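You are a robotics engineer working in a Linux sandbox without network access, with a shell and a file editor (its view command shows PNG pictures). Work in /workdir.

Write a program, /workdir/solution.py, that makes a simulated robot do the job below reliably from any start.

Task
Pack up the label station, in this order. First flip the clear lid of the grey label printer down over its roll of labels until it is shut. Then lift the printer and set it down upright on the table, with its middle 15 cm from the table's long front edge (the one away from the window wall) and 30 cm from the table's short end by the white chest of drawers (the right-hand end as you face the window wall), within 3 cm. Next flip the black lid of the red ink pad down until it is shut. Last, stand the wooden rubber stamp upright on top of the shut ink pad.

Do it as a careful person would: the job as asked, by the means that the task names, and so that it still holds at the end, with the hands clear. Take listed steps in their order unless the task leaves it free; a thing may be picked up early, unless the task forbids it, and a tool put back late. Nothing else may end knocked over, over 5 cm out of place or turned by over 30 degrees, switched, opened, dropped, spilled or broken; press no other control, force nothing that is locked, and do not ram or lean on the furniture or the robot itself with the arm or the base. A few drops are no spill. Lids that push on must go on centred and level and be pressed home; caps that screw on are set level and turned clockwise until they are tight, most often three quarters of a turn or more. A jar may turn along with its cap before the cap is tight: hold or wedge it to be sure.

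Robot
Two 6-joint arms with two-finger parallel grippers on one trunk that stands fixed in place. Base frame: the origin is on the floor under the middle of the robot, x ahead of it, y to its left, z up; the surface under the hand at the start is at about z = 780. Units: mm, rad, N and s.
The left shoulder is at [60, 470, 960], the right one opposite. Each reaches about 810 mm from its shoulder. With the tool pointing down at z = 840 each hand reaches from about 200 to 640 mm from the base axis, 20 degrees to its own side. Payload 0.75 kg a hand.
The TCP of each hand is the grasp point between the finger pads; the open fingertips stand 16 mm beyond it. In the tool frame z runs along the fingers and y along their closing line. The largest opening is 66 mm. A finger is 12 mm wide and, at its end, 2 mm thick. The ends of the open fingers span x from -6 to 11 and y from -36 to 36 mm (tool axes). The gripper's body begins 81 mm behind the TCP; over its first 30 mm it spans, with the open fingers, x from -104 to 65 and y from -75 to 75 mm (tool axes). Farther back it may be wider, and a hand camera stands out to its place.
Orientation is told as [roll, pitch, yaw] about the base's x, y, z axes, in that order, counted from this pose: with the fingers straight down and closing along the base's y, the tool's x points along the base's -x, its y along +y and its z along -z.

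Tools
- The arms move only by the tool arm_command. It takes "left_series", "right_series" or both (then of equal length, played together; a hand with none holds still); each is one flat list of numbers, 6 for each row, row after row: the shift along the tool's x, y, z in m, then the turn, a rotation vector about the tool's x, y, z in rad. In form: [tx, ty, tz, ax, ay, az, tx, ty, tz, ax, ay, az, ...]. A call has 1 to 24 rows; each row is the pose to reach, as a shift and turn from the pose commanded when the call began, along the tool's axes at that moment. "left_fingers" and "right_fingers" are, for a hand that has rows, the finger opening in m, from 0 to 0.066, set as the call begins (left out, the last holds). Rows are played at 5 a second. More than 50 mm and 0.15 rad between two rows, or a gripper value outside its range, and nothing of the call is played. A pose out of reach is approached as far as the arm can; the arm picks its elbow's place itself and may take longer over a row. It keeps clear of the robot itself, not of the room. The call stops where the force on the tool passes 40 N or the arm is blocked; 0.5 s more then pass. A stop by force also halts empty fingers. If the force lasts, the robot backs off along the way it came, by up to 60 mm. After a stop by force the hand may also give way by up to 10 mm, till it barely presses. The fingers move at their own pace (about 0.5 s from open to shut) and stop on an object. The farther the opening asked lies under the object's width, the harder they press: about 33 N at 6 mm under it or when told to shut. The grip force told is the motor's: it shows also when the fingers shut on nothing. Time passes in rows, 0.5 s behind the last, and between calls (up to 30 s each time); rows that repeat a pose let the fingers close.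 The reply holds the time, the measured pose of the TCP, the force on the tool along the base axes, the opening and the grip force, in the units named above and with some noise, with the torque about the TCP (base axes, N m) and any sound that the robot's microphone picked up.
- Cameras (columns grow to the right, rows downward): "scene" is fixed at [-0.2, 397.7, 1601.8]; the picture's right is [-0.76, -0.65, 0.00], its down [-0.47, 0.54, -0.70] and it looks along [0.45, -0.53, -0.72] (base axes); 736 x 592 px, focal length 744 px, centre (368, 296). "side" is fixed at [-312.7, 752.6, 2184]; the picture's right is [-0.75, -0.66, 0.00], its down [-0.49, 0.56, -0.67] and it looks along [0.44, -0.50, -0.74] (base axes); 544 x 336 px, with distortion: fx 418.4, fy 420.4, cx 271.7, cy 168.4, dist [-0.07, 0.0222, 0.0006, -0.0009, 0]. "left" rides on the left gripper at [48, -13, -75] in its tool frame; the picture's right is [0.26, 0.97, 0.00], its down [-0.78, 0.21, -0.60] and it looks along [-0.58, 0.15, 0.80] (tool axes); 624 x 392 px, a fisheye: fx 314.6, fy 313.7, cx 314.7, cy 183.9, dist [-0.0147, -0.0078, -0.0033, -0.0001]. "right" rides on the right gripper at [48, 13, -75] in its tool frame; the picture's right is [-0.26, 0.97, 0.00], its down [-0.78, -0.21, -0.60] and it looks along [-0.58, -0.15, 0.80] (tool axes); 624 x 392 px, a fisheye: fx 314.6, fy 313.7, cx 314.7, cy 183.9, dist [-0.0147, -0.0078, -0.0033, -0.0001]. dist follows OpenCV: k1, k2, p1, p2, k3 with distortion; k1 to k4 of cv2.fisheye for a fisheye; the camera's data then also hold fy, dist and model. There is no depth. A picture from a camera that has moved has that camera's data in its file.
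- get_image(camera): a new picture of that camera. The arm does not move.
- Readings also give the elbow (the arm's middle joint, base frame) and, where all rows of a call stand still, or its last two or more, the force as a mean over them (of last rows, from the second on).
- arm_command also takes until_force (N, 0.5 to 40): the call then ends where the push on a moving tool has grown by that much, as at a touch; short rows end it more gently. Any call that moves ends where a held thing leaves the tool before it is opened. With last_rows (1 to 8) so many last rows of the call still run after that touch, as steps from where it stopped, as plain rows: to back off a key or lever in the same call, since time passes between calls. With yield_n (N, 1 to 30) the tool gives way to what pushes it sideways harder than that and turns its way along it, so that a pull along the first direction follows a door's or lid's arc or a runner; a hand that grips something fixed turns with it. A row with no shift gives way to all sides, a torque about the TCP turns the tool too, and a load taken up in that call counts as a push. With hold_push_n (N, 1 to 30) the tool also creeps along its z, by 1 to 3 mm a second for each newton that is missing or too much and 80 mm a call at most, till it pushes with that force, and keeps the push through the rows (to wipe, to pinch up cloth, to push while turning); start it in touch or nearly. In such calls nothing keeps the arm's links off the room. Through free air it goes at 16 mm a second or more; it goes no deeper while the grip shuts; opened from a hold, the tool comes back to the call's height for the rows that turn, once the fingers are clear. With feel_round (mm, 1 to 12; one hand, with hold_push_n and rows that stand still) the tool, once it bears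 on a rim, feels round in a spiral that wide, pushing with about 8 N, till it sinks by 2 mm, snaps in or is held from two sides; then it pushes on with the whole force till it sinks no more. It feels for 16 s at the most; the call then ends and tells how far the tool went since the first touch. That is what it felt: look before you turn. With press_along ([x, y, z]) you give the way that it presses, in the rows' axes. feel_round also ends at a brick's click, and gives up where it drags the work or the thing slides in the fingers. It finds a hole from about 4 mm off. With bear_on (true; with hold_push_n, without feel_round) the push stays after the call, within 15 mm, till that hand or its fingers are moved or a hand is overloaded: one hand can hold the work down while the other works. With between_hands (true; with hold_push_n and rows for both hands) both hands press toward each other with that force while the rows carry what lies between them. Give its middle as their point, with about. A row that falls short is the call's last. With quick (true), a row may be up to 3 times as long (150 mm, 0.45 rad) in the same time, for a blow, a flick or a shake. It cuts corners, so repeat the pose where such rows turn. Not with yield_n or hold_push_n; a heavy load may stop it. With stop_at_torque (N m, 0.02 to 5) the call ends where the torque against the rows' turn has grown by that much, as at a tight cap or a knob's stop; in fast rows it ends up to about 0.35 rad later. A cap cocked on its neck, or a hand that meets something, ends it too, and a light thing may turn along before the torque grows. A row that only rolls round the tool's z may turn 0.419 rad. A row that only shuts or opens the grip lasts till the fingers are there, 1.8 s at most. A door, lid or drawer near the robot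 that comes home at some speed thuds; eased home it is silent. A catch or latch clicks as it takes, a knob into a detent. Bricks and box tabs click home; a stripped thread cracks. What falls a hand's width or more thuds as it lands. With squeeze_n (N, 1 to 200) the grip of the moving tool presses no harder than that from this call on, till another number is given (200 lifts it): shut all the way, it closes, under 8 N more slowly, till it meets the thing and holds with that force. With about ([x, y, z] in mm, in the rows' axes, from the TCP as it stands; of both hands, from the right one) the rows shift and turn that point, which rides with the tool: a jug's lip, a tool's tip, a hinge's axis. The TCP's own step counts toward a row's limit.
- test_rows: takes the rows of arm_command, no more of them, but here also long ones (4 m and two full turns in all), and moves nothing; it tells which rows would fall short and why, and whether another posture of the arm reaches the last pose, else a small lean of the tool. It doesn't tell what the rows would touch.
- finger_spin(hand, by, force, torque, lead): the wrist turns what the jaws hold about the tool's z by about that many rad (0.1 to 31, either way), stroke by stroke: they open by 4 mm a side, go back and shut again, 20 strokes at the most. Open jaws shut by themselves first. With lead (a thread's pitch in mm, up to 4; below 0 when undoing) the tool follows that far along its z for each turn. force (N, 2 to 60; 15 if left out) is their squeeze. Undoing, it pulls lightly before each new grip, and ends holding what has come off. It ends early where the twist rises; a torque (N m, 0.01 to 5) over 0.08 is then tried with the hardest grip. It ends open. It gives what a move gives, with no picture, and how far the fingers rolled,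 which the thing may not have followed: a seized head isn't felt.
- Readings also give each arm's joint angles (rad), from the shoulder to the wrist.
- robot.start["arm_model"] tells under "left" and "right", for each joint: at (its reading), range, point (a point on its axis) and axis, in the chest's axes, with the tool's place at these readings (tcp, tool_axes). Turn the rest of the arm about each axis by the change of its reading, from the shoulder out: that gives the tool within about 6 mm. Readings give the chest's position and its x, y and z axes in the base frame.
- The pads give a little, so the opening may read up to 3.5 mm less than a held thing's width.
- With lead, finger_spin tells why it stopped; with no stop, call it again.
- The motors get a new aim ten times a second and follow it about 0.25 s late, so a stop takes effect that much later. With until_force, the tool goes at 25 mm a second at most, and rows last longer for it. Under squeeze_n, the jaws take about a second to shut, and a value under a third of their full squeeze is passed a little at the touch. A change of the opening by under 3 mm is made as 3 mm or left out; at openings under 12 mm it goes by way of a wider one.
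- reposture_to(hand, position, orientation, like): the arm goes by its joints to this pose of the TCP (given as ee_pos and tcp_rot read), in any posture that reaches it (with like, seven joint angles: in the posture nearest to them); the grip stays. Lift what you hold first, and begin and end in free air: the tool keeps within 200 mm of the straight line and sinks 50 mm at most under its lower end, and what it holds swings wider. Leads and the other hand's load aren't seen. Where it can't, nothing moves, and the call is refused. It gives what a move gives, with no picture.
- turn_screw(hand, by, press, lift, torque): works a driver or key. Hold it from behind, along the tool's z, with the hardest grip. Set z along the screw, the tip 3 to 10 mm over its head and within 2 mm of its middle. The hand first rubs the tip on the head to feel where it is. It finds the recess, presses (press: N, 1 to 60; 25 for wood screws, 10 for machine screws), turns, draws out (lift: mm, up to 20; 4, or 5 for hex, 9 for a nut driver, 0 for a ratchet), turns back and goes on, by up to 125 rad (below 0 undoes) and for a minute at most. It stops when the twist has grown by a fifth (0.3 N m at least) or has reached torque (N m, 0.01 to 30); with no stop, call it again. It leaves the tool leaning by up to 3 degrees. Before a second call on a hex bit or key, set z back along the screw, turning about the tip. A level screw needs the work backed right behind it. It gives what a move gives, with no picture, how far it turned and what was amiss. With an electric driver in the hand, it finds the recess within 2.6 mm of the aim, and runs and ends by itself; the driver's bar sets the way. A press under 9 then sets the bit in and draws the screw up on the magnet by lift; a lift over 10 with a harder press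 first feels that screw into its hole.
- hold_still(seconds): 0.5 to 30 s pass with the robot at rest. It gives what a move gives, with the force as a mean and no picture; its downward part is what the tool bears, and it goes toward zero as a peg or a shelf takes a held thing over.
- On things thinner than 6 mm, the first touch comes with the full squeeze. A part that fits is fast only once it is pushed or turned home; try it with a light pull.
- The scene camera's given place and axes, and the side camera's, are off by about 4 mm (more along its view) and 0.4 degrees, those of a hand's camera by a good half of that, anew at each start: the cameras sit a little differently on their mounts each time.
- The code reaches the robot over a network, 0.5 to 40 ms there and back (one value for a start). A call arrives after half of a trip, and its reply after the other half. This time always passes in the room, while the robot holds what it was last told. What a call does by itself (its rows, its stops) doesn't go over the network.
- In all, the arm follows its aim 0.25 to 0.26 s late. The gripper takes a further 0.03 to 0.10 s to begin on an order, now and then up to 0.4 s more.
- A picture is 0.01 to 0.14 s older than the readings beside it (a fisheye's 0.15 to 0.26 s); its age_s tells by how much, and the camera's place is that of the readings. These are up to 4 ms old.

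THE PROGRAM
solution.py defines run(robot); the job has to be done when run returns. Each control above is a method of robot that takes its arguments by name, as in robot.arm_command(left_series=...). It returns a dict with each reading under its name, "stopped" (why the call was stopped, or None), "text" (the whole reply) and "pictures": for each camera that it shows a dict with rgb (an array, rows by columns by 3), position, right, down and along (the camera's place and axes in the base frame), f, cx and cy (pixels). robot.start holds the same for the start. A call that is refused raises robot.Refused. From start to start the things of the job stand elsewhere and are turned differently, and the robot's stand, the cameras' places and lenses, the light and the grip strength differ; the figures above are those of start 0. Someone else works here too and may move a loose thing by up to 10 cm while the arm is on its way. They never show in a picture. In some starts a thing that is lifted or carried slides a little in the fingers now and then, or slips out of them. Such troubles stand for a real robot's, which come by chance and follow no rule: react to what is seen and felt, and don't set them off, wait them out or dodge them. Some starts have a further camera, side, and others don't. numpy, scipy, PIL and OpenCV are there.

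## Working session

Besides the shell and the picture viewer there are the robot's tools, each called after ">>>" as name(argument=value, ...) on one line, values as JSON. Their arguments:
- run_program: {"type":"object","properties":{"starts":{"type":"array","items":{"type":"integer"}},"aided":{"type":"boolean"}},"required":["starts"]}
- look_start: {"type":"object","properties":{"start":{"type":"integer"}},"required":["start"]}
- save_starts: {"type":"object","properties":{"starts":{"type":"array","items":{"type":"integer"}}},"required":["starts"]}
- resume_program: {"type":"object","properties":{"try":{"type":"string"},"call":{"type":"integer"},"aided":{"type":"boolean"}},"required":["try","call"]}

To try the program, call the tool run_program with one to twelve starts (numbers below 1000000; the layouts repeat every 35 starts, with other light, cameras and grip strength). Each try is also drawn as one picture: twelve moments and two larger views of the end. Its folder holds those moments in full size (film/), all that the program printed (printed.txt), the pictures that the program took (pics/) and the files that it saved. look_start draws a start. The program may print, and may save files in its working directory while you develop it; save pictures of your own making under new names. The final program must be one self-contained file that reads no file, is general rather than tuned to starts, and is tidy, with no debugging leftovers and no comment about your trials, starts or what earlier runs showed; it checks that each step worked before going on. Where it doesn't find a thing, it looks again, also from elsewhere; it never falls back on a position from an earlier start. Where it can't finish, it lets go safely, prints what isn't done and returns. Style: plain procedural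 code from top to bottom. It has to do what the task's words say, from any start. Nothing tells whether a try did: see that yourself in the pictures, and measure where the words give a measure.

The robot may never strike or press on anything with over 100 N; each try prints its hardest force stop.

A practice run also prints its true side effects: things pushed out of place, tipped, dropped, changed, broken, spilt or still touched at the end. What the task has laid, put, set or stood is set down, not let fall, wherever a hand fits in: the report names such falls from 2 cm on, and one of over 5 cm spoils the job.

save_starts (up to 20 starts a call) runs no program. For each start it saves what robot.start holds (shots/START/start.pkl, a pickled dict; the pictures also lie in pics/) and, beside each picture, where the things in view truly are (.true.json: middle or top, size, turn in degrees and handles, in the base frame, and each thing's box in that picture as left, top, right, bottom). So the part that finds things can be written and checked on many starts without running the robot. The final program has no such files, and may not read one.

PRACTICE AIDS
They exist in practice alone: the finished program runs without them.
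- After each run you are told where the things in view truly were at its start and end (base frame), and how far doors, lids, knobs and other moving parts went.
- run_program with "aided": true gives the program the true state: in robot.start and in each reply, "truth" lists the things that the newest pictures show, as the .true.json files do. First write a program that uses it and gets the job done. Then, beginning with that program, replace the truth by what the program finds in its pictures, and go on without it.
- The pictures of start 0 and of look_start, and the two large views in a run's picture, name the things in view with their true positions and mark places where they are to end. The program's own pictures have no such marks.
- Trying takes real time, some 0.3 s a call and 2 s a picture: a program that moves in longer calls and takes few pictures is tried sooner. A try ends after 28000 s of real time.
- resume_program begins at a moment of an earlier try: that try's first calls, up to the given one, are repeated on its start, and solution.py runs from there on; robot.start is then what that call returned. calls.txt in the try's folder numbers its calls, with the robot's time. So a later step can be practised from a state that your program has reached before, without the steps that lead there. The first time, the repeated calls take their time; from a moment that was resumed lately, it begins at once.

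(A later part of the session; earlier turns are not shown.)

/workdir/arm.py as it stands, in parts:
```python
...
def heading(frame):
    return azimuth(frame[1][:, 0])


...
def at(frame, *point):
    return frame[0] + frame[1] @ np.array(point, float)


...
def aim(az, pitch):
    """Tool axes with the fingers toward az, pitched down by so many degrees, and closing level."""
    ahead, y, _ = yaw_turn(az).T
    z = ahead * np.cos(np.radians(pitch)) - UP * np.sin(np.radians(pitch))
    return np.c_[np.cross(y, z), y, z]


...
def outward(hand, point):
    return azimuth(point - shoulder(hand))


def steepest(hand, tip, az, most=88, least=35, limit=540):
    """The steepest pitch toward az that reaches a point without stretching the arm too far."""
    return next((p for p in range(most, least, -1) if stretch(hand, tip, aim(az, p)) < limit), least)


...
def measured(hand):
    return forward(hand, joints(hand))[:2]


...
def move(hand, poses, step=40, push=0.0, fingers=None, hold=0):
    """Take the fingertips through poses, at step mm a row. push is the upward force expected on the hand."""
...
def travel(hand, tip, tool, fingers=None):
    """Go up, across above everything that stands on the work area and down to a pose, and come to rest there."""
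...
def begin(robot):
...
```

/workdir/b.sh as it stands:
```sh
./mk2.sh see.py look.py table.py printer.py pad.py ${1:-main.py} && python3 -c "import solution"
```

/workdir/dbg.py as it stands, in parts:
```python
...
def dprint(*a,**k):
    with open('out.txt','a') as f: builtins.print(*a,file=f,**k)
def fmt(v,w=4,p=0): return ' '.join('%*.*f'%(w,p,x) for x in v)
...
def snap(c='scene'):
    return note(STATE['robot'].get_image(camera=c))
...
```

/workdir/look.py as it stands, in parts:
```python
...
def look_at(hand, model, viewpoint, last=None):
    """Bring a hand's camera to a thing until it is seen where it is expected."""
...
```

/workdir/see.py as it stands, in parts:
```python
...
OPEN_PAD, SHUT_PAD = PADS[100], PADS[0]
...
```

>>> run_program(starts=[3530,4002,4005,4012,4022,4029,4036,4043,4051,4058,4066,4073])

```text
start 3530: the program ran to its end; ended at 118 s after 69 calls; force stops 0; side effects: none; picture: runs/059_start3530/film.png
truly, at the start (base frame, mm): printer lid middle [533.0, -219.0, 890.0], turned to 105.0 degrees (shut 0.0, open 105.0); label printer middle [385.0, -219.0, 820.0], turned -90.0 degrees; sorting table top [656.0, 258.0, 780.0], turned -90.0 degrees; ink pad lid middle [333.0, 202.0, 822.0], turned to 100.3 degrees (shut 0.0, open 178.0); rubber stamp middle [303.0, 350.0, 819.0], turned -145.0 degrees; ink pad middle [375.0, 179.0, 787.0], turned 62.0 degrees; printer power switch middle [336.0, -179.0, 859.0], turned to -12.0 degrees (shut -12.0, open 12.0); mailing bag middle [615.0, 241.0, 793.0], turned -164.0 degrees; label roll middle [429.0, -219.0, 828.0], turned 0.0 degrees
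truly, at the end (base frame, mm): printer lid middle [429.0, -255.0, 868.0], turned to -0.0 degrees (shut 0.0, open 105.0); label printer middle [374.0, -254.0, 820.0], turned -90.0 degrees; sorting table top [656.0, 258.0, 780.0], turned -90.0 degrees; ink pad lid middle [374.0, 179.0, 794.0], turned to -0.0 degrees (shut 0.0, open 178.0); rubber stamp middle [373.0, 176.0, 835.0], turned -161.0 degrees; ink pad middle [375.0, 179.0, 787.0], turned 62.0 degrees; printer lid latch middle [361.0, -299.0, 864.0], slid to -0.0 (shut 0.0, open 6.0); print key middle [326.0, -294.0, 858.0], slid to -0.0 (shut 0.0, open 3.0); printer power switch middle [326.0, -214.0, 859.0], turned to -12.0 degrees (shut -12.0, open 12.0); label roll middle [425.0, -255.0, 828.0], turned 180.0 degrees; mailing bag middle [647.0, 475.0, 795.0], turned -70.0 degrees; delivery card middle [580.0, -260.0, 780.0], turned -90.0 degrees
truly, parts that move: printer lid turns from 0 (shut) to 105 (open) degrees: 105 at the start, -0 to 105 on the way, -0 at the end; ink pad lid turns from 0 (shut) to 178 (open) degrees: 100.3 at the start, -0 to 100.3 on the way, -0 at the end; printer power switch turns from -12 (shut) to 12 (open) degrees: -12 at the start, -12 to -12 on the way, -12 at the end; print key slides from 0 (shut) to 3 (open) mm: -0 at the start, -0 to -0 on the way, -0 at the end; printer lid latch slides from 0 (shut) to 6 (open) mm: -0 at the start, -0 to 2.4 on the way, -0 at the end; parcel scale tare button slides from 0 (shut) to 2 (open) mm: -0 at the start, -0 to -0 on the way, -0 at the end; clear key slides from 0 (shut) to 3 (open) mm: -0 at the start, -0 to -0 on the way, -0 at the end
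The label station is packed up.

start 4002: the program ran to its end; ended at 128 s after 77 calls; force stops 0; side effects: none; picture: runs/059_start4002/film.png
truly, at the start (base frame, mm): printer lid middle [553.0, -125.0, 890.0], turned to 105.0 degrees (shut 0.0, open 105.0); label printer middle [405.0, -125.0, 820.0], turned -90.0 degrees; sorting table top [706.0, 257.0, 780.0], turned -90.0 degrees; ink pad lid middle [345.0, 214.0, 822.0], turned to 100.3 degrees (shut 0.0, open 178.0); rubber stamp middle [515.0, 308.0, 819.0], turned -153.0 degrees; ink pad middle [389.0, 192.0, 787.0], turned 63.0 degrees; printer power switch middle [356.0, -85.0, 859.0], turned to -12.0 degrees (shut -12.0, open 12.0); print key middle [357.0, -165.0, 858.0], slid to -0.0 (shut 0.0, open 3.0); printer lid latch middle [392.0, -170.0, 864.0], slid to -0.0 (shut 0.0, open 6.0); label roll middle [449.0, -125.0, 828.0], turned 0.0 degrees
truly, at the end (base frame, mm): printer lid middle [475.0, -244.0, 868.0], turned to -0.0 degrees (shut 0.0, open 105.0); label printer middle [420.0, -244.0, 820.0], turned -89.0 degrees; sorting table top [706.0, 257.0, 780.0], turned -90.0 degrees; ink pad lid middle [388.0, 193.0, 794.0], turned to -0.0 degrees (shut 0.0, open 178.0); rubber stamp middle [382.0, 185.0, 835.0], turned -174.0 degrees; ink pad middle [389.0, 192.0, 787.0], turned 63.0 degrees; print key middle [373.0, -285.0, 858.0], slid to -0.0 (shut 0.0, open 3.0); printer lid latch middle [408.0, -289.0, 864.0], slid to -0.0 (shut 0.0, open 6.0); printer power switch middle [371.0, -205.0, 859.0], turned to -12.0 degrees (shut -12.0, open 12.0); label roll middle [481.0, -240.0, 828.0], turned -179.0 degrees; delivery card middle [630.0, -260.0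, 780.0], turned -90.0 degrees
truly, parts that move: printer lid turns from 0 (shut) to 105 (open) degrees: 105 at the start, -0 to 105 on the way, -0 at the end; ink pad lid turns from 0 (shut) to 178 (open) degrees: 100.3 at the start, -0 to 100.3 on the way, -0 at the end; printer power switch turns from -12 (shut) to 12 (open) degrees: -12 at the start, -12 to -12 on the way, -12 at the end; print key slides from 0 (shut) to 3 (open) mm: -0 at the start, -0 to -0 on the way, -0 at the end; printer lid latch slides from 0 (shut) to 6 (open) mm: -0 at the start, -0 to 2.9 on the way, -0 at the end; parcel scale tare button slides from 0 (shut) to 2 (open) mm: -0 at the start, -0 to -0 on the way, -0 at the end; clear key slides from 0 (shut) to 3 (open) mm: -0 at the start, -0 to -0 on the way, -0 at the end
The label station is packed up.

start 4005: the program ran to its end; ended at 120 s after 67 calls; force stops 0; side effects: none; picture: runs/059_start4005/film.png
truly, at the start (base frame, mm): printer lid middle [517.0, -114.0, 890.0], turned to 105.0 degrees (shut 0.0, open 105.0); label printer middle [369.0, -114.0, 820.0], turned -90.0 degrees; sorting table top [706.0, 257.0, 780.0], turned -90.0 degrees; ink pad lid middle [320.0, 197.0, 822.0], turned to 100.3 degrees (shut 0.0, open 178.0); rubber stamp middle [349.0, 375.0, 819.0], turned 169.0 degrees; ink pad middle [338.0, 152.0, 787.0], turned 22.0 degrees; printer power switch middle [320.0, -74.0, 859.0], turned to -12.0 degrees (shut -12.0, open 12.0); print key middle [321.0, -154.0, 858.0], slid to -0.0 (shut 0.0, open 3.0); label roll middle [413.0, -114.0, 828.0], turned 0.0 degrees; printer lid latch middle [356.0, -159.0, 864.0], slid to -0.0 (shut 0.0, open 6.0)
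truly, at the end (base frame, mm): printer lid middle [477.0, -249.0, 868.0], turned to -0.0 degrees (shut 0.0, open 105.0); label printer middle [422.0, -248.0, 820.0], turned -90.0 degrees; sorting table top [706.0, 257.0, 780.0], turned -90.0 degrees; ink pad lid middle [337.0, 153.0, 794.0], turned to -0.0 degrees (shut 0.0, open 178.0); rubber stamp middle [345.0, 149.0, 835.0], turned 138.0 degrees; ink pad middle [338.0, 152.0, 787.0], turned 22.0 degrees; print key middle [374.0, -288.0, 858.0], slid to -0.0 (shut 0.0, open 3.0); printer lid latch middle [409.0, -293.0, 864.0], slid to -0.0 (shut 0.0, open 6.0); printer power switch middle [374.0, -208.0, 859.0], turned to -12.0 degrees (shut -12.0, open 12.0); label roll middle [483.0, -248.0, 828.0], turned 180.0 degrees
truly, parts that move: printer lid turns from 0 (shut) to 105 (open) degrees: 105 at the start, -0 to 105 on the way, -0 at the end; ink pad lid turns from 0 (shut) to 178 (open) degrees: 100.3 at the start, -0 to 100.3 on the way, -0 at the end; printer power switch turns from -12 (shut) to 12 (open) degrees: -12 at the start, -12 to -12 on the way, -12 at the end; print key slides from 0 (shut) to 3 (open) mm: -0 at the start, -0 to -0 on the way, -0 at the end; printer lid latch slides from 0 (shut) to 6 (open) mm: -0 at the start, -0 to 3 on the way, -0 at the end; parcel scale tare button slides from 0 (shut) to 2 (open) mm: -0 at the start, -0 to -0 on the way, -0 at the end
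The label station is packed up.

start 4012: the program ran to its end; ended at 119 s after 71 calls; force stops 0; side effects: ink pad was pushed out of place; picture: runs/059_start4012/film.png
truly, at the start (base frame, mm): printer lid middle [558.0, -173.0, 890.0], turned to 105.0 degrees (shut 0.0, open 105.0); label printer middle [410.0, -173.0, 820.0], turned -90.0 degrees; sorting table top [706.0, 208.0, 780.0], turned -90.0 degrees; ink pad lid middle [340.0, 109.0, 822.0], turned to 100.3 degrees (shut 0.0, open 178.0); rubber stamp middle [319.0, 234.0, 819.0], turned -4.0 degrees; ink pad middle [369.0, 70.0, 787.0], turned 37.0 degrees; printer lid latch middle [397.0, -218.0, 864.0], slid to -0.0 (shut 0.0, open 6.0); print key middle [362.0, -213.0, 858.0], slid to -0.0 (shut 0.0, open 3.0); printer power switch middle [361.0, -133.0, 859.0], turned to -12.0 degrees (shut -12.0, open 12.0); label roll middle [454.0, -173.0, 828.0], turned 0.0 degrees; parcel scale tare button middle [655.0, -151.0, 809.0], slid to -0.0 (shut 0.0, open 2.0); delivery card middle [630.0, -310.0, 780.0], turned -90.0 degrees
truly, at the end (base frame, mm): printer lid middle [470.0, -302.0, 868.0], turned to -0.0 degrees (shut 0.0, open 105.0); label printer middle [415.0, -302.0, 820.0], turned -90.0 degrees; sorting table top [706.0, 208.0, 780.0], turned -90.0 degrees; ink pad lid middle [373.0, 7.0, 794.0], turned to -0.0 degrees (shut 0.0, open 178.0); rubber stamp middle [375.0, 7.0, 835.0], turned -17.0 degrees; ink pad middle [374.0, 7.0, 787.0], turned 39.0 degrees; print key middle [367.0, -341.0, 858.0], slid to -0.0 (shut 0.0, open 3.0); printer lid latch middle [402.0, -347.0, 864.0], slid to -0.0 (shut 0.0, open 6.0); printer power switch middle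 [367.0, -261.0, 859.0], turned to -12.0 degrees (shut -12.0, open 12.0); label roll middle [470.0, -302.0, 828.0], turned 180.0 degrees; delivery card middle [630.0, -310.0, 780.0], turned -90.0 degrees
truly, parts that move: printer lid turns from 0 (shut) to 105 (open) degrees: 105 at the start, -0 to 105 on the way, -0 at the end; ink pad lid turns from 0 (shut) to 178 (open) degrees: 100.3 at the start, -0 to 100.3 on the way, -0 at the end; printer lid latch slides from 0 (shut) to 6 (open) mm: -0 at the start, -0 to 1.9 on the way, -0 at the end; print key slides from 0 (shut) to 3 (open) mm: -0 at the start, -0 to -0 on the way, -0 at the end; printer power switch turns from -12 (shut) to 12 (open) degrees: -12 at the start, -12 to -12 on the way, -12 at the end; parcel scale tare button slides from 0 (shut) to 2 (open) mm: -0 at the start, -0 to -0 on the way, -0 at the end; clear key slides from 0 (shut) to 3 (open) mm: -0 at the start, -0 to -0 on the way, -0 at the end
The label station is packed up.

start 4022: the program ran to its end; ended at 154 s after 92 calls; force stops 0; side effects: none; picture: runs/059_start4022/film.png
truly, at the start (base frame, mm): printer lid middle [531.0, -87.0, 890.0], turned to 105.0 degrees (shut 0.0, open 105.0); label printer middle [383.0, -87.0, 820.0], turned -90.0 degrees; sorting table top [706.0, 208.0, 780.0], turned -90.0 degrees; ink pad lid middle [432.0, 166.0, 822.0], turned to 100.3 degrees (shut 0.0, open 178.0); rubber stamp middle [386.0, 233.0, 819.0], turned 163.0 degrees; ink pad middle [442.0, 118.0, 787.0], turned 12.0 degrees; printer power switch middle [334.0, -47.0, 859.0], turned to -12.0 degrees (shut -12.0, open 12.0); print key middle [335.0, -127.0, 858.0], slid to -0.0 (shut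 0.0, open 3.0); printer lid latch middle [370.0, -132.0, 864.0], slid to -0.0 (shut 0.0, open 6.0); label roll middle [427.0, -87.0, 828.0], turned 0.0 degrees; mailing bag middle [665.0, 191.0, 793.0], turned -164.0 degrees
truly, at the end (base frame, mm): printer lid middle [485.0, -311.0, 868.0], turned to -0.0 degrees (shut 0.0, open 105.0); label printer middle [430.0, -313.0, 820.0], turned -88.0 degrees; sorting table top [706.0, 208.0, 780.0], turned -90.0 degrees; ink pad lid middle [441.0, 121.0, 794.0], turned to -0.0 degrees (shut 0.0, open 178.0); rubber stamp middle [441.0, 119.0, 835.0], turned 157.0 degrees; ink pad middle [441.0, 120.0, 787.0], turned 12.0 degrees; print key middle [383.0, -354.0, 858.0], slid to -0.0 (shut 0.0, open 3.0); printer lid latch middle [419.0, -358.0, 864.0], slid to -0.0 (shut 0.0, open 6.0); printer power switch middle [380.0, -274.0, 859.0], turned to -12.0 degrees (shut -12.0, open 12.0); label roll middle [485.0, -308.0, 828.0], turned -178.0 degrees; delivery card middle [630.0, -310.0, 780.0], turned -90.0 degrees
truly, parts that move: printer lid turns from 0 (shut) to 105 (open) degrees: 105 at the start, -0 to 105 on the way, -0 at the end; ink pad lid turns from 0 (shut) to 178 (open) degrees: 100.3 at the start, -0 to 100.3 on the way, -0 at the end; printer power switch turns from -12 (shut) to 12 (open) degrees: -12 at the start, -12 to -12 on the way, -12 at the end; print key slides from 0 (shut) to 3 (open) mm: -0 at the start, -0 to -0 on the way, -0 at the end; printer lid latch slides from 0 (shut) to 6 (open) mm: -0 at the start, -0 to 0.9 on the way, -0 at the end; parcel scale tare button slides from 0 (shut) to 2 (open) mm: -0 at the start, -0 to -0 on the way, -0 at the end; booking dial turns from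 -45 (shut) to 45 (open) degrees: 45 at the start, 45 to 45 on the way, 45 at the end
The label station is packed up.

start 4029: the program ran to its end; ended at 120 s after 72 calls; force stops 0; side effects: none; picture: runs/059_start4029/film.png
truly, at the start (base frame, mm): printer lid middle [598.0, -220.0, 890.0], turned to 105.0 degrees (shut 0.0, open 105.0); label printer middle [450.0, -220.0, 820.0], turned -90.0 degrees; sorting table top [706.0, 208.0, 780.0], turned -90.0 degrees; ink pad lid middle [366.0, 38.0, 822.0], turned to 100.3 degrees (shut 0.0, open 178.0); rubber stamp middle [519.0, 235.0, 819.0], turned -107.0 degrees; ink pad middle [414.0, 41.0, 787.0], turned 93.0 degrees; print key middle [402.0, -260.0, 858.0], slid to -0.0 (shut 0.0, open 3.0); printer lid latch middle [437.0, -265.0, 864.0], slid to -0.0 (shut 0.0, open 6.0); printer power switch middle [401.0, -180.0, 859.0], turned to -12.0 degrees (shut -12.0, open 12.0); label roll middle [494.0, -220.0, 828.0], turned 0.0 degrees; delivery card middle [630.0, -310.0, 780.0], turned -90.0 degrees; parcel scale tare button middle [655.0, -151.0, 809.0], slid to -0.0 (shut 0.0, open 2.0)
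truly, at the end (base frame, mm): printer lid middle [476.0, -286.0, 868.0], turned to -0.0 degrees (shut 0.0, open 105.0); label printer middle [421.0, -286.0, 820.0], turned -90.0 degrees; sorting table top [706.0, 208.0, 780.0], turned -90.0 degrees; ink pad lid middle [413.0, 41.0, 794.0], turned to -0.0 degrees (shut 0.0, open 178.0); rubber stamp middle [417.0, 39.0, 835.0], turned -131.0 degrees; ink pad middle [414.0, 41.0, 787.0], turned 93.0 degrees; print key middle [374.0, -326.0, 858.0], slid to -0.0 (shut 0.0, open 3.0); printer lid latch middle [409.0, -331.0, 864.0], slid to -0.0 (shut 0.0, open 6.0); printer power switch middle [373.0, -246.0, 859.0], turned to -12.0 degrees (shut -12.0, open 12.0); label roll middle [482.0, -286.0, 828.0], turned -180.0 degrees; delivery card middle [630.0, -310.0, 780.0], turned -90.0 degrees
truly, parts that move: printer lid turns from 0 (shut) to 105 (open) degrees: 105 at the start, -0 to 105 on the way, -0 at the end; ink pad lid turns from 0 (shut) to 178 (open) degrees: 100.3 at the start, -0 to 100.3 on the way, -0 at the end; print key slides from 0 (shut) to 3 (open) mm: -0 at the start, -0 to -0 on the way, -0 at the end; printer lid latch slides from 0 (shut) to 6 (open) mm: -0 at the start, -0 to 1.6 on the way, -0 at the end; printer power switch turns from -12 (shut) to 12 (open) degrees: -12 at the start, -12 to -12 on the way, -12 at the end; parcel scale tare button slides from 0 (shut) to 2 (open) mm: -0 at the start, -0 to -0 on the way, -0 at the end; clear key slides from 0 (shut) to 3 (open) mm: -0 at the start, -0 to -0 on the way, -0 at the end; booking dial turns from -45 (shut) to 45 (open) degrees: 45 at the start, 45 to 45 on the way, 45 at the end
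The label station is packed up.

start 4036: the program ran to its end; ended at 145 s after 88 calls; force stops 0; side effects: none; picture: runs/059_start4036/film.png
truly, at the start (base frame, mm): printer lid middle [464.0, -26.0, 890.0], turned to 105.0 degrees (shut 0.0, open 105.0); label printer middle [316.0, -26.0, 820.0], turned -90.0 degrees; sorting table top [656.0, 257.0, 780.0], turned -90.0 degrees; ink pad lid middle [320.0, 79.0, 822.0], turned to 100.3 degrees (shut 0.0, open 178.0); rubber stamp middle [287.0, 280.0, 819.0], turned 30.0 degrees; ink pad middle [295.0, 120.0, 787.0], turned -148.0 degrees; printer lid latch middle [303.0, -71.0, 864.0], slid to -0.0 (shut 0.0, open 6.0); print key middle [268.0, -66.0, 858.0], slid to -0.0 (shut 0.0, open 3.0); printer power switch middle [267.0, 14.0, 859.0], turned to -12.0 degrees (shut -12.0, open 12.0); label roll middle [360.0, -26.0, 828.0], turned 0.0 degrees; mailing bag middle [615.0, 241.0, 793.0], turned -164.0 degrees; parcel scale tare button middle [605.0, -101.0, 809.0], slid to -0.0 (shut 0.0, open 2.0); delivery card middle [580.0, -260.0, 780.0], turned -90.0 degrees
truly, at the end (base frame, mm): printer lid middle [422.0, -235.0, 868.0], turned to -0.0 degrees (shut 0.0, open 105.0); label printer middle [367.0, -236.0, 820.0], turned -89.0 degrees; sorting table top [656.0, 257.0, 780.0], turned -90.0 degrees; ink pad lid middle [295.0, 119.0, 794.0], turned to -0.0 degrees (shut 0.0, open 178.0); rubber stamp middle [295.0, 119.0, 835.0], turned 14.0 degrees; ink pad middle [295.0, 120.0, 787.0], turned -148.0 degrees; printer lid latch middle [355.0, -281.0, 864.0], slid to -0.0 (shut 0.0, open 6.0); print key middle [320.0, -277.0, 858.0], slid to -0.0 (shut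 0.0, open 3.0); printer power switch middle [318.0, -197.0, 859.0], turned to -12.0 degrees (shut -12.0, open 12.0); label roll middle [422.0, -232.0, 828.0], turned -179.0 degrees; delivery card middle [580.0, -260.0, 780.0], turned -90.0 degrees; mailing bag middle [647.0, 475.0, 795.0], turned -70.0 degrees
truly, parts that move: printer lid turns from 0 (shut) to 105 (open) degrees: 105 at the start, -0 to 105 on the way, -0 at the end; ink pad lid turns from 0 (shut) to 178 (open) degrees: 100.3 at the start, -0 to 100.3 on the way, -0 at the end; printer lid latch slides from 0 (shut) to 6 (open) mm: -0 at the start, -0 to 1.1 on the way, -0 at the end; print key slides from 0 (shut) to 3 (open) mm: -0 at the start, -0 to -0 on the way, -0 at the end; printer power switch turns from -12 (shut) to 12 (open) degrees: -12 at the start, -12 to -12 on the way, -12 at the end; parcel scale tare button slides from 0 (shut) to 2 (open) mm: -0 at the start, -0 to -0 on the way, -0 at the end
The label station is packed up.

start 4043: the program ran to its end; ended at 126 s after 74 calls; force stops 0; side effects: none; picture: runs/059_start4043/film.png
truly, at the start (base frame, mm): printer lid middle [606.0, -188.0, 890.0], turned to 105.0 degrees (shut 0.0, open 105.0); label printer middle [458.0, -188.0, 820.0], turned -90.0 degrees; sorting table top [756.0, 257.0, 780.0], turned -90.0 degrees; ink pad lid middle [427.0, 84.0, 822.0], turned to 100.3 degrees (shut 0.0, open 178.0); rubber stamp middle [543.0, 353.0, 819.0], turned -40.0 degrees; ink pad middle [379.0, 83.0, 787.0], turned -89.0 degrees; printer power switch middle [409.0, -148.0, 859.0], turned to -12.0 degrees (shut -12.0, open 12.0); print key middle [410.0, -228.0, 858.0], slid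 to -0.0 (shut 0.0, open 3.0); printer lid latch middle [445.0, -233.0, 864.0], slid to -0.0 (shut 0.0, open 6.0); label roll middle [502.0, -188.0, 828.0], turned 0.0 degrees; parcel X943 middle [-105.0, -891.0, 963.0], turned 178.0 degrees
truly, at the end (base frame, mm): printer lid middle [521.0, -244.0, 868.0], turned to -0.0 degrees (shut 0.0, open 105.0); label printer middle [466.0, -244.0, 820.0], turned -89.0 degrees; sorting table top [756.0, 257.0, 780.0], turned -90.0 degrees; ink pad lid middle [380.0, 83.0, 794.0], turned to -0.0 degrees (shut 0.0, open 178.0); rubber stamp middle [359.0, 69.0, 835.0], turned -81.0 degrees; ink pad middle [379.0, 83.0, 787.0], turned -89.0 degrees; print key middle [418.0, -285.0, 858.0], slid to -0.0 (shut 0.0, open 3.0); printer lid latch middle [454.0, -290.0, 864.0], slid to -0.0 (shut 0.0, open 6.0); printer power switch middle [417.0, -205.0, 859.0], turned to -12.0 degrees (shut -12.0, open 12.0); label roll middle [521.0, -244.0, 828.0], turned -179.0 degrees
truly, parts that move: printer lid turns from 0 (shut) to 105 (open) degrees: 105 at the start, -0 to 105 on the way, -0 at the end; ink pad lid turns from 0 (shut) to 178 (open) degrees: 100.3 at the start, -0 to 100.3 on the way, -0 at the end; printer power switch turns from -12 (shut) to 12 (open) degrees: -12 at the start, -12 to -12 on the way, -12 at the end; print key slides from 0 (shut) to 3 (open) mm: -0 at the start, -0 to -0 on the way, -0 at the end; printer lid latch slides from 0 (shut) to 6 (open) mm: -0 at the start, -0 to 2.3 on the way, -0 at the end; parcel scale tare button slides from 0 (shut) to 2 (open) mm: -0 at the start, -0 to -0 on the way, -0 at the end
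The label station is packed up.

start 4051: the program ran to its end; ended at 144 s after 83 calls; force stops 0; side effects: none; picture: runs/059_start4051/film.png
truly, at the start (base frame, mm): printer lid middle [576.0, -110.0, 890.0], turned to 105.0 degrees (shut 0.0, open 105.0); label printer middle [428.0, -110.0, 820.0], turned -90.0 degrees; sorting table top [706.0, 208.0, 780.0], turned -90.0 degrees; ink pad lid middle [364.0, 61.0, 822.0], turned to 100.3 degrees (shut 0.0, open 178.0); rubber stamp middle [498.0, 246.0, 819.0], turned -158.0 degrees; ink pad middle [368.0, 109.0, 787.0], turned 175.0 degrees; printer power switch middle [379.0, -70.0, 859.0], turned to -12.0 degrees (shut -12.0, open 12.0); print key middle [380.0, -150.0, 858.0], slid to -0.0 (shut 0.0, open 3.0); printer lid latch middle [415.0, -155.0, 864.0], slid to -0.0 (shut 0.0, open 6.0); label roll middle [472.0, -110.0, 828.0], turned 0.0 degrees
truly, at the end (base frame, mm): printer lid middle [482.0, -293.0, 868.0], turned to 0.2 degrees (shut 0.0, open 105.0); label printer middle [427.0, -294.0, 820.0], turned -89.0 degrees; sorting table top [706.0, 208.0, 780.0], turned -90.0 degrees; ink pad lid middle [368.0, 108.0, 794.0], turned to -0.0 degrees (shut 0.0, open 178.0); rubber stamp middle [371.0, 110.0, 835.0], turned 179.0 degrees; ink pad middle [368.0, 109.0, 787.0], turned 175.0 degrees; print key middle [379.0, -335.0, 858.0], slid to -0.0 (shut 0.0, open 3.0); printer lid latch middle [415.0, -339.0, 864.0], slid to -0.0 (shut 0.0, open 6.0); printer power switch middle [377.0, -255.0, 859.0], turned to -12.0 degrees (shut -12.0, open 12.0); label roll middle [485.0, -290.0, 828.0], turned -179.0 degrees; delivery card middle [630.0, -310.0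, 780.0], turned -90.0 degrees
truly, parts that move: printer lid turns from 0 (shut) to 105 (open) degrees: 105 at the start, -0 to 105 on the way, 0.2 at the end; ink pad lid turns from 0 (shut) to 178 (open) degrees: 100.3 at the start, -0 to 100.3 on the way, -0 at the end; printer power switch turns from -12 (shut) to 12 (open) degrees: -12 at the start, -12 to -12 on the way, -12 at the end; print key slides from 0 (shut) to 3 (open) mm: -0 at the start, -0 to -0 on the way, -0 at the end; printer lid latch slides from 0 (shut) to 6 (open) mm: -0 at the start, -0 to 2.3 on the way, -0 at the end; parcel scale tare button slides from 0 (shut) to 2 (open) mm: -0 at the start, -0 to -0 on the way, -0 at the end; booking dial turns from -45 (shut) to 45 (open) degrees: 45 at the start, 45 to 45 on the way, 45 at the end
The label station is packed up.

start 4058: the program ran to its end; ended at 116 s after 67 calls; force stops 0; side effects: none; picture: runs/059_start4058/film.png
truly, at the start (base frame, mm): printer lid middle [550.0, -131.0, 890.0], turned to 105.0 degrees (shut 0.0, open 105.0); label printer middle [402.0, -131.0, 820.0], turned -90.0 degrees; sorting table top [706.0, 307.0, 780.0], turned -90.0 degrees; ink pad lid middle [313.0, 127.0, 822.0], turned to 100.3 degrees (shut 0.0, open 178.0); rubber stamp middle [352.0, 293.0, 819.0], turned -98.0 degrees; ink pad middle [361.0, 132.0, 787.0], turned 97.0 degrees; printer power switch middle [353.0, -91.0, 859.0], turned to -12.0 degrees (shut -12.0, open 12.0); print key middle [354.0, -171.0, 858.0], slid to -0.0 (shut 0.0, open 3.0); label roll middle [446.0, -131.0, 828.0], turned 0.0 degrees; printer lid latch middle [389.0, -176.0, 864.0], slid to -0.0 (shut 0.0, open 6.0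)
truly, at the end (base frame, mm): printer lid middle [476.0, -192.0, 868.0], turned to -0.0 degrees (shut 0.0, open 105.0); label printer middle [421.0, -192.0, 820.0], turned -90.0 degrees; sorting table top [706.0, 307.0, 780.0], turned -90.0 degrees; ink pad lid middle [360.0, 132.0, 794.0], turned to -0.0 degrees (shut 0.0, open 178.0); rubber stamp middle [363.0, 131.0, 835.0], turned -115.0 degrees; ink pad middle [361.0, 132.0, 787.0], turned 97.0 degrees; print key middle [373.0, -232.0, 858.0], slid to -0.0 (shut 0.0, open 3.0); printer lid latch middle [408.0, -237.0, 864.0], slid to -0.0 (shut 0.0, open 6.0); printer power switch middle [373.0, -152.0, 859.0], turned to -12.0 degrees (shut -12.0, open 12.0); label roll middle [482.0, -192.0, 828.0], turned 180.0 degrees
truly, parts that move: printer lid turns from 0 (shut) to 105 (open) degrees: 105 at the start, -0 to 105 on the way, -0 at the end; ink pad lid turns from 0 (shut) to 178 (open) degrees: 100.3 at the start, -0 to 100.3 on the way, -0 at the end; printer power switch turns from -12 (shut) to 12 (open) degrees: -12 at the start, -12 to -12 on the way, -12 at the end; print key slides from 0 (shut) to 3 (open) mm: -0 at the start, -0 to -0 on the way, -0 at the end; printer lid latch slides from 0 (shut) to 6 (open) mm: -0 at the start, -0 to 2.7 on the way, -0 at the end; parcel scale tare button slides from 0 (shut) to 2 (open) mm: -0 at the start, -0 to -0 on the way, -0 at the end
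The label station is packed up.

start 4066: the program ran to its end; ended at 151 s after 90 calls; force stops 0; side effects: none; picture: runs/059_start4066/film.png
truly, at the start (base frame, mm): printer lid middle [592.0, -71.0, 890.0], turned to 105.0 degrees (shut 0.0, open 105.0); label printer middle [444.0, -71.0, 820.0], turned -90.0 degrees; sorting table top [756.0, 258.0, 780.0], turned -90.0 degrees; ink pad lid middle [472.0, 38.0, 822.0], turned to 100.3 degrees (shut 0.0, open 178.0); rubber stamp middle [524.0, 258.0, 819.0], turned -112.0 degrees; ink pad middle [497.0, 79.0, 787.0], turned 149.0 degrees; print key middle [396.0, -111.0, 858.0], slid to -0.0 (shut 0.0, open 3.0); printer power switch middle [395.0, -31.0, 859.0], turned to -12.0 degrees (shut -12.0, open 12.0); printer lid latch middle [431.0, -116.0, 864.0], slid to -0.0 (shut 0.0, open 6.0); label roll middle [488.0, -71.0, 828.0], turned 0.0 degrees
truly, at the end (base frame, mm): printer lid middle [534.0, -242.0, 868.0], turned to 0.3 degrees (shut 0.0, open 105.0); label printer middle [480.0, -245.0, 820.0], turned -86.0 degrees; sorting table top [756.0, 258.0, 780.0], turned -90.0 degrees; ink pad lid middle [496.0, 79.0, 794.0], turned to -0.0 degrees (shut 0.0, open 178.0); rubber stamp middle [499.0, 75.0, 835.0], turned -129.0 degrees; ink pad middle [497.0, 79.0, 787.0], turned 149.0 degrees; print key middle [435.0, -289.0, 858.0], slid to -0.0 (shut 0.0, open 3.0); printer lid latch middle [470.0, -291.0, 864.0], slid to -0.0 (shut 0.0, open 6.0); printer power switch middle [428.0, -209.0, 859.0], turned to -12.0 degrees (shut -12.0, open 12.0); label roll middle [523.0, -239.0, 828.0], turned 4.0 degrees
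truly, parts that move: printer lid turns from 0 (shut) to 105 (open) degrees: 105 at the start, -0 to 105 on the way, 0.3 at the end; ink pad lid turns from 0 (shut) to 178 (open) degrees: 100.3 at the start, -0 to 100.3 on the way, -0 at the end; print key slides from 0 (shut) to 3 (open) mm: -0 at the start, -0 to -0 on the way, -0 at the end; printer power switch turns from -12 (shut) to 12 (open) degrees: -12 at the start, -12 to -12 on the way, -12 at the end; printer lid latch slides from 0 (shut) to 6 (open) mm: -0 at the start, -0 to 1.3 on the way, -0 at the end; parcel scale tare button slides from 0 (shut) to 2 (open) mm: -0 at the start, -0 to -0 on the way, -0 at the end; clear key slides from 0 (shut) to 3 (open) mm: -0 at the start, -0 to -0 on the way, -0 at the end
The label station is packed up.

start 4073: the program ran to its end; ended at 166 s after 100 calls; force stops 0; side effects: none; picture: runs/059_start4073/film.png
truly, at the start (base frame, mm): printer lid middle [465.0, -125.0, 890.0], turned to 105.0 degrees (shut 0.0, open 105.0); label printer middle [317.0, -125.0, 820.0], turned -90.0 degrees; sorting table top [656.0, 257.0, 780.0], turned -90.0 degrees; ink pad lid middle [431.0, 24.0, 822.0], turned to 100.3 degrees (shut 0.0, open 178.0); rubber stamp middle [283.0, 319.0, 819.0], turned -146.0 degrees; ink pad middle [407.0, 65.0, 787.0], turned -150.0 degrees; printer power switch middle [268.0, -85.0, 859.0], turned to -12.0 degrees (shut -12.0, open 12.0); printer lid latch middle [304.0, -170.0, 864.0], slid to -0.0 (shut 0.0, open 6.0); print key middle [269.0, -165.0, 858.0], slid to -0.0 (shut 0.0, open 3.0); label roll middle [361.0, -125.0, 828.0], turned 0.0 degrees; parcel scale tare button middle [605.0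, -101.0, 809.0], slid to -0.0 (shut 0.0, open 2.0)
truly, at the end (base frame, mm): printer lid middle [426.0, -247.0, 868.0], turned to -0.0 degrees (shut 0.0, open 105.0); label printer middle [371.0, -247.0, 820.0], turned -90.0 degrees; sorting table top [656.0, 257.0, 780.0], turned -90.0 degrees; ink pad lid middle [407.0, 65.0, 794.0], turned to -0.0 degrees (shut 0.0, open 178.0); rubber stamp middle [409.0, 69.0, 835.0], turned -163.0 degrees; ink pad middle [407.0, 65.0, 787.0], turned -150.0 degrees; printer lid latch middle [358.0, -292.0, 864.0], slid to -0.0 (shut 0.0, open 6.0); print key middle [323.0, -287.0, 858.0], slid to -0.0 (shut 0.0, open 3.0); printer power switch middle [322.0, -207.0, 859.0], turned to -12.0 degrees (shut -12.0, open 12.0); label roll middle [426.0, -247.0, 828.0], turned -180.0 degrees; mailing bag middle [647.0, 475.0, 795.0], turned -70.0 degrees; delivery card middle [580.0, -260.0, 780.0], turned -90.0 degrees
truly, parts that move: printer lid turns from 0 (shut) to 105 (open) degrees: 105 at the start, -0 to 105 on the way, -0 at the end; ink pad lid turns from 0 (shut) to 178 (open) degrees: 100.3 at the start, -0 to 100.3 on the way, -0 at the end; printer power switch turns from -12 (shut) to 12 (open) degrees: -12 at the start, -12 to -12 on the way, -12 at the end; printer lid latch slides from 0 (shut) to 6 (open) mm: -0 at the start, -0 to 1.7 on the way, -0 at the end; print key slides from 0 (shut) to 3 (open) mm: -0 at the start, -0 to -0 on the way, -0 at the end; parcel scale tare button slides from 0 (shut) to 2 (open) mm: -0 at the start, -0 to -0 on the way, -0 at the end
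The label station is packed up.
```

```bash
cd /workdir; for s in 4012 4043; do echo $s; sed -n '/placed/,$p' runs/059_start$s/out.txt | grep -v "mount" | cut -c1-120; done; awk '$2>62' runs/059_start4012/calls.txt | head -16 | tr '\n' ';'; ls runs/059_start4012/film
```

```text
4012
placed   -3    1    0
  t 65 scene pad     q0.57 at  370   63  780 yaw   37 lean 0.0 lid 100
  t 69 left  pad     q0.85 at  370   65  775 yaw   31 lean 0.9 lid 100 zero  0.0  0.0  0.0  0.0  0.0  0.0
  t 71 left  pad     q0.89 at  380   74  777 yaw   36 lean 0.5 lid 100 zero -0.8 -0.3 -0.2 -0.9  0.6  4.8
  >> ['heard: thud']
pushed t 81 tip   -1  -23   47 d524 e  2  -3  11 F-11  18   1 lag -2 -15  14 w0.0 g25 
  sight left ink pad none -1.00
  t 84 left  pad     q0.82 at  382   16  783 yaw -141 lean 1.7 lid 0 zero -0.8 -0.4 -0.2 -0.9  0.9  4.8
  sight left ink pad none -1.00
  t 87 left  pad     q0.91 at  384   15  784 yaw   39 lean 1.7 lid 0 zero -0.8 -0.3 -0.2 -1.0  0.7  4.8
  t 87 scene stamp   q0.94 at  319  229  780 yaw  176 lean 0.0
  t 90 left  stamp   q0.95 at  328  239  778 yaw  177 lean 1.7 zero -0.8 -0.2 -0.2 -0.8  0.5  4.8
pitch 81
knob   t 97 tip    4   -3   49 d334 e -0   1  -0 F  0   0   7 lag -4 -16  -5 w28.2 g33 
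held   -2    0   -4 0.42
set    t108 tip    3   -6   65 d542 e  0  -2   4 F  8 -15  15 lag  0 -16 -13 w28.2 g33 
  t113 left  stamp   q0.82 at  386   11  778 yaw  -18 lean 1.4 zero -0.8 -0.2 -0.2 -0.7  0.6  4.6
END ['stand the stamp on the ink pad']
4043
placed   -4    2    0
  sight scene ink pad none -0.04
  t 70 side  pad     q0.44 at  381   81  780 yaw  -90 lean 0.0 lid 100
  t 74 left  pad     q0.92 at  369   74  778 yaw  -89 lean 4.1 lid 100 zero  0.0  0.0  0.0  0.0  0.0  0.0
  >> ['heard: thud']
pushed t 84 tip    2  -16   43 d451 e  4  -2   7 F 13 -14  -5 lag -5  28  -5 w0.0 g25 
  sight left ink pad none -1.00
  t 87 left  pad     q0.79 at  373   92  792 yaw   95 lean 11.0 lid 0 zero -0.1 -0.2 -0.1 -2.8  1.2 -0.1
  sight left ink pad none -1.00
  t 90 left  pad     q0.78 at  365   80  783 yaw   93 lean 7.0 lid 0 zero  0.0  0.3  0.2 -0.7 -0.1 -0.3
  t 90 scene stamp   q0.76 at  540  341  780 yaw  -54 lean 0.0
  t 93 left  stamp   q0.95 at  543  337  772 yaw  -41 lean 4.5 zero  0.1  0.4  0.3  0.6 -0.7 -0.4
pitch 88
knob   t101 tip    4   -0   47 d502 e  0   1  -2 F  3  -0   7 lag -3  -6  -3 w29.6 g33 
held   10    7    2 0.33
set    t116 tip    2   -4   64 d506 e -1  -1   4 F  1  -2   6 lag  0 -10  -7 w29.3 g33 
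  t121 left  stamp   q0.64 at  352   59  774 yaw  -80 lean 3.3 zero  0.1  0.2  0.2 -0.2 -0.4 -0.4
END ['stand the stamp on the ink pad']
36 62.2 s arm_command;37 62.3 s get_image;38 65.0 s arm_command;39 65.1 s get_image;40 68.9 s arm_command;41 68.9 s get_image;42 71.0 s arm_command;43 71.0 s get_image;44 73.7 s arm_command;45 79.1 s arm_command;46 81.2 s arm_command;47 82.3 s arm_command;48 84.5 s arm_command;49 84.5 s get_image;50 86.8 s arm_command;51 86.8 s get_image;00_0s.png
01_9s.png
02_26s.png
03_33s.png
04_45s.png
05_58s.png
06_65s.png
07_79s.png
08_87s.png
09_93s.png
10_109s.png
11_119s.png
```

View /workdir/runs/059_start4012/film.png

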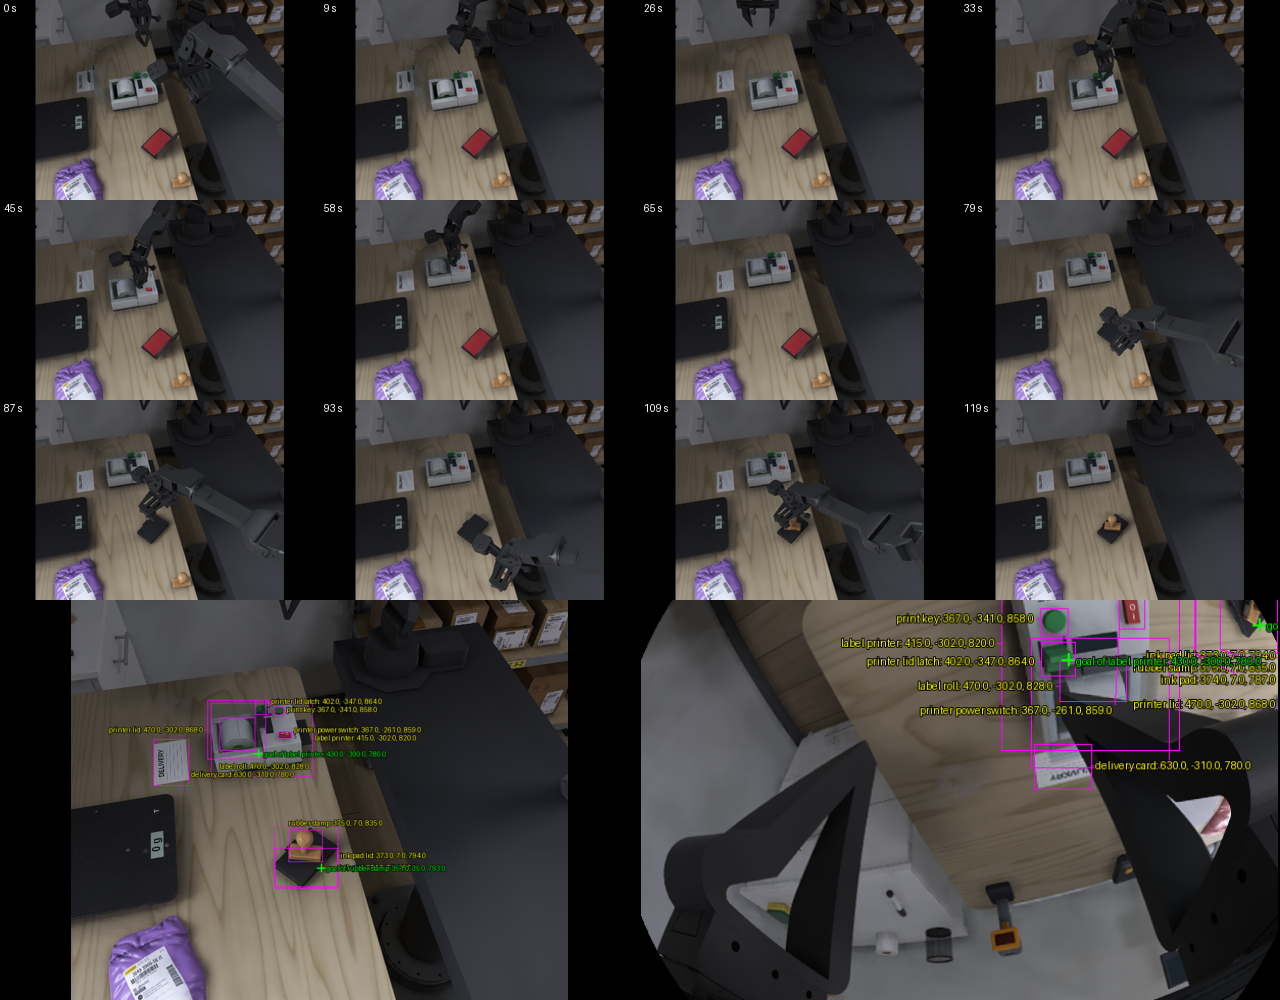

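```bash
cd /workdir; cat > m_p.py <<'EOF'
def show(tag,frame):
    T={t['name']:t for t in snap('scene').get('truth',[])+snap('left').get('truth',[])}
    p,l=T.get('ink pad'),T.get('ink pad lid')
    dprint(tag,'tip',fmt(frame[1].T@(measured('left')[0]-frame[0])),'pad',p and fmt(frame[1].T@(np.array(p['centre'])-frame[0])),p and (p['yaw'],p['tilt']),'lid',l and l['now'])
def run(robot):
    robot.start['pictures']={'scene':0}
    begin(robot)
    frame = look_at('left', OPEN_PAD, pad_view)
    dprint(frame[0],heading(frame))
    path = [at(frame, 0, y, z) for y, z in ((86, 115), (86, 62), (60,62),(40,62),(20,62),(0, 62), (66, 36), (45,36),(25,36),(5,36), (-20, 36))]
    az = outward('left', frame[0])
    tool = aim(az, min(steepest('left', point, az) for point in path))
    travel('left', path[0], tool, fingers=0); show('top',frame)
    for p in path[1:]:
        move('left', [(p, tool)], step=10); show('go',frame)
EOF
./b.sh m_p.py
```

```text
(no output)
```

>>> resume_program(try="059_start4012", call=38, aided=true)

```text
start 4012: the program ran to its end; ended at 87 s after 38 calls; force stops 0; side effects: ink pad was pushed out of place; picture: runs/060_start4012/film.png
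truly, at the start (base frame, mm): printer lid middle [558.0, -173.0, 890.0], turned to 105.0 degrees (shut 0.0, open 105.0); label printer middle [410.0, -173.0, 820.0], turned -90.0 degrees; sorting table top [706.0, 208.0, 780.0], turned -90.0 degrees; ink pad lid middle [340.0, 109.0, 822.0], turned to 100.3 degrees (shut 0.0, open 178.0); rubber stamp middle [319.0, 234.0, 819.0], turned -4.0 degrees; ink pad middle [369.0, 70.0, 787.0], turned 37.0 degrees; printer lid latch middle [397.0, -218.0, 864.0], slid to -0.0 (shut 0.0, open 6.0); print key middle [362.0, -213.0, 858.0], slid to -0.0 (shut 0.0, open 3.0); printer power switch middle [361.0, -133.0, 859.0], turned to -12.0 degrees (shut -12.0, open 12.0); label roll middle [454.0, -173.0, 828.0], turned 0.0 degrees; parcel scale tare button middle [655.0, -151.0, 809.0], slid to -0.0 (shut 0.0, open 2.0); delivery card middle [630.0, -310.0, 780.0], turned -90.0 degrees
truly, at the end (base frame, mm): printer lid middle [470.0, -302.0, 868.0], turned to -0.0 degrees (shut 0.0, open 105.0); label printer middle [415.0, -302.0, 820.0], turned -90.0 degrees; sorting table top [706.0, 208.0, 780.0], turned -90.0 degrees; ink pad lid middle [363.0, 135.0, 794.0], turned to -0.0 degrees (shut 0.0, open 178.0); rubber stamp middle [319.0, 234.0, 819.0], turned -4.0 degrees; ink pad middle [364.0, 134.0, 787.0], turned 34.0 degrees; print key middle [367.0, -341.0, 858.0], slid to -0.0 (shut 0.0, open 3.0); printer lid latch middle [402.0, -347.0, 864.0], slid to -0.0 (shut 0.0, open 6.0); printer power switch middle [367.0, -261.0, 859.0], turned to -12.0 degrees (shut -12.0, open 12.0); label roll middle [470.0, -302.0, 828.0], turned 180.0 degrees; mailing bag middle [665.0, 191.0, 793.0], turned -164.0 degrees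; parcel scale tare button middle [655.0, -151.0, 809.0], slid to -0.0 (shut 0.0, open 2.0); parcel scale middle [770.0, -70.0, 794.0], turned -90.0 degrees; delivery card middle [630.0, -310.0, 780.0], turned -90.0 degrees
truly, parts that move: printer lid turns from 0 (shut) to 105 (open) degrees: 105 at the start, -0 to 105 on the way, -0 at the end; ink pad lid turns from 0 (shut) to 178 (open) degrees: 100.3 at the start, -0 to 100.3 on the way, -0 at the end; printer lid latch slides from 0 (shut) to 6 (open) mm: -0 at the start, -0 to 1.9 on the way, -0 at the end; print key slides from 0 (shut) to 3 (open) mm: -0 at the start, -0 to -0 on the way, -0 at the end; printer power switch turns from -12 (shut) to 12 (open) degrees: -12 at the start, -12 to -12 on the way, -12 at the end; parcel scale tare button slides from 0 (shut) to 2 (open) mm: -0 at the start, -0 to -0 on the way, -0 at the end; clear key slides from 0 (shut) to 3 (open) mm: -0 at the start, -0 to -0 on the way, -0 at the end
```

```bash
cd /workdir; grep -v mount runs/060_*/out.txt | cut -c1-130
```

```text
  t 65 scene pad     q0.59 at  370   63  780 yaw   38 lean 0.0 lid 100/100 | true  369   70 yaw 37 tilt 0
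  t 69 left  pad     q0.87 at  368   65  775 yaw   31 lean 0.9 lid 100/100 | true  369   70 yaw 37 tilt 0 zero  0.0  0.0  0.0  0.0
  t 71 left  pad     q0.86 at  378   75  779 yaw   37 lean 0.4 lid 100/100 | true  369   70 yaw 37 tilt 0 zero -0.8 -0.3 -0.2 -0.8
[377.   74.9 780. ] 36.811369928797816
top tip    3   90  115 pad   -9    1    7 (37.0, 0) lid 100.3
go tip    5   86   65 pad   -9    1    7 (37.0, 0) lid 100.3
go tip    5   60   65 pad   -9    1    7 (37.0, 0) lid 95.3
go tip    4   39   66 pad   -9    1    7 (37.0, 0) lid 79.0
go tip    5   20   66 pad   -9    1    7 (37.0, 0) lid 61.2
go tip    6    0   65 pad   -9    1    7 (37.0, 0) lid 43.2
  >> ['heard: thud']
go tip    3   66   37 pad   25   55    7 (34.0, 0) lid -0.0
go tip    4   45   40 pad   25   55    7 (34.0, 0) lid -0.0
go tip    5   25   40 pad   25   55    7 (34.0, 0) lid -0.0
go tip    5    6   40 pad   25   55    7 (34.0, 0) lid -0.0
go tip    5  -20   41 pad   25   55    7 (34.0, 0) lid -0.0
```

```bash
cd /workdir; sed -i 's/((86, 115), (86, 62), (60,62),(40,62),(20,62),(0, 62), (66, 36), (45,36),(25,36),(5,36), (-20, 36))/((86, 115), (86, 62), (60,62),(40,62),(20,62),(0, 62), (0,100),(0,150),(0,151),(0,150),(0,151),(150,150),(150,100),(150,60),(150,36),(150,150))/; s/dprint(tag,/dprint(tag,STATE["reading"]["time"],/' m_p.py; ./b.sh m_p.py
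```

```text
(no output)
```

>>> resume_program(try="059_start4012", call=38, aided=true)

```text
start 4012: the program ran to its end; ended at 97 s after 53 calls; force stops 0; side effects: none; picture: runs/061_start4012/film.png
truly, at the start (base frame, mm): printer lid middle [558.0, -173.0, 890.0], turned to 105.0 degrees (shut 0.0, open 105.0); label printer middle [410.0, -173.0, 820.0], turned -90.0 degrees; sorting table top [706.0, 208.0, 780.0], turned -90.0 degrees; ink pad lid middle [340.0, 109.0, 822.0], turned to 100.3 degrees (shut 0.0, open 178.0); rubber stamp middle [319.0, 234.0, 819.0], turned -4.0 degrees; ink pad middle [369.0, 70.0, 787.0], turned 37.0 degrees; printer lid latch middle [397.0, -218.0, 864.0], slid to -0.0 (shut 0.0, open 6.0); print key middle [362.0, -213.0, 858.0], slid to -0.0 (shut 0.0, open 3.0); printer power switch middle [361.0, -133.0, 859.0], turned to -12.0 degrees (shut -12.0, open 12.0); label roll middle [454.0, -173.0, 828.0], turned 0.0 degrees; parcel scale tare button middle [655.0, -151.0, 809.0], slid to -0.0 (shut 0.0, open 2.0); delivery card middle [630.0, -310.0, 780.0], turned -90.0 degrees
truly, at the end (base frame, mm): printer lid middle [470.0, -302.0, 868.0], turned to -0.0 degrees (shut 0.0, open 105.0); label printer middle [415.0, -302.0, 820.0], turned -90.0 degrees; sorting table top [706.0, 208.0, 780.0], turned -90.0 degrees; ink pad lid middle [368.0, 71.0, 794.0], turned to -0.0 degrees (shut 0.0, open 178.0); rubber stamp middle [319.0, 234.0, 819.0], turned -4.0 degrees; ink pad middle [369.0, 70.0, 787.0], turned 37.0 degrees; print key middle [367.0, -341.0, 858.0], slid to -0.0 (shut 0.0, open 3.0); printer lid latch middle [402.0, -347.0, 864.0], slid to -0.0 (shut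 0.0, open 6.0); printer power switch middle [367.0, -261.0, 859.0], turned to -12.0 degrees (shut -12.0, open 12.0); label roll middle [470.0, -302.0, 828.0], turned 180.0 degrees; mailing bag middle [665.0, 191.0, 793.0], turned -164.0 degrees; delivery card middle [630.0, -310.0, 780.0], turned -90.0 degrees
truly, parts that move: printer lid turns from 0 (shut) to 105 (open) degrees: 105 at the start, -0 to 105 on the way, -0 at the end; ink pad lid turns from 0 (shut) to 178 (open) degrees: 100.3 at the start, -0 to 100.3 on the way, -0 at the end; printer lid latch slides from 0 (shut) to 6 (open) mm: -0 at the start, -0 to -0 on the way, -0 at the end; print key slides from 0 (shut) to 3 (open) mm: -0 at the start, -0 to -0 on the way, -0 at the end; printer power switch turns from -12 (shut) to 12 (open) degrees: -12 at the start, -12 to -12 on the way, -12 at the end; parcel scale tare button slides from 0 (shut) to 2 (open) mm: -0 at the start, -0 to -0 on the way, -0 at the end
```

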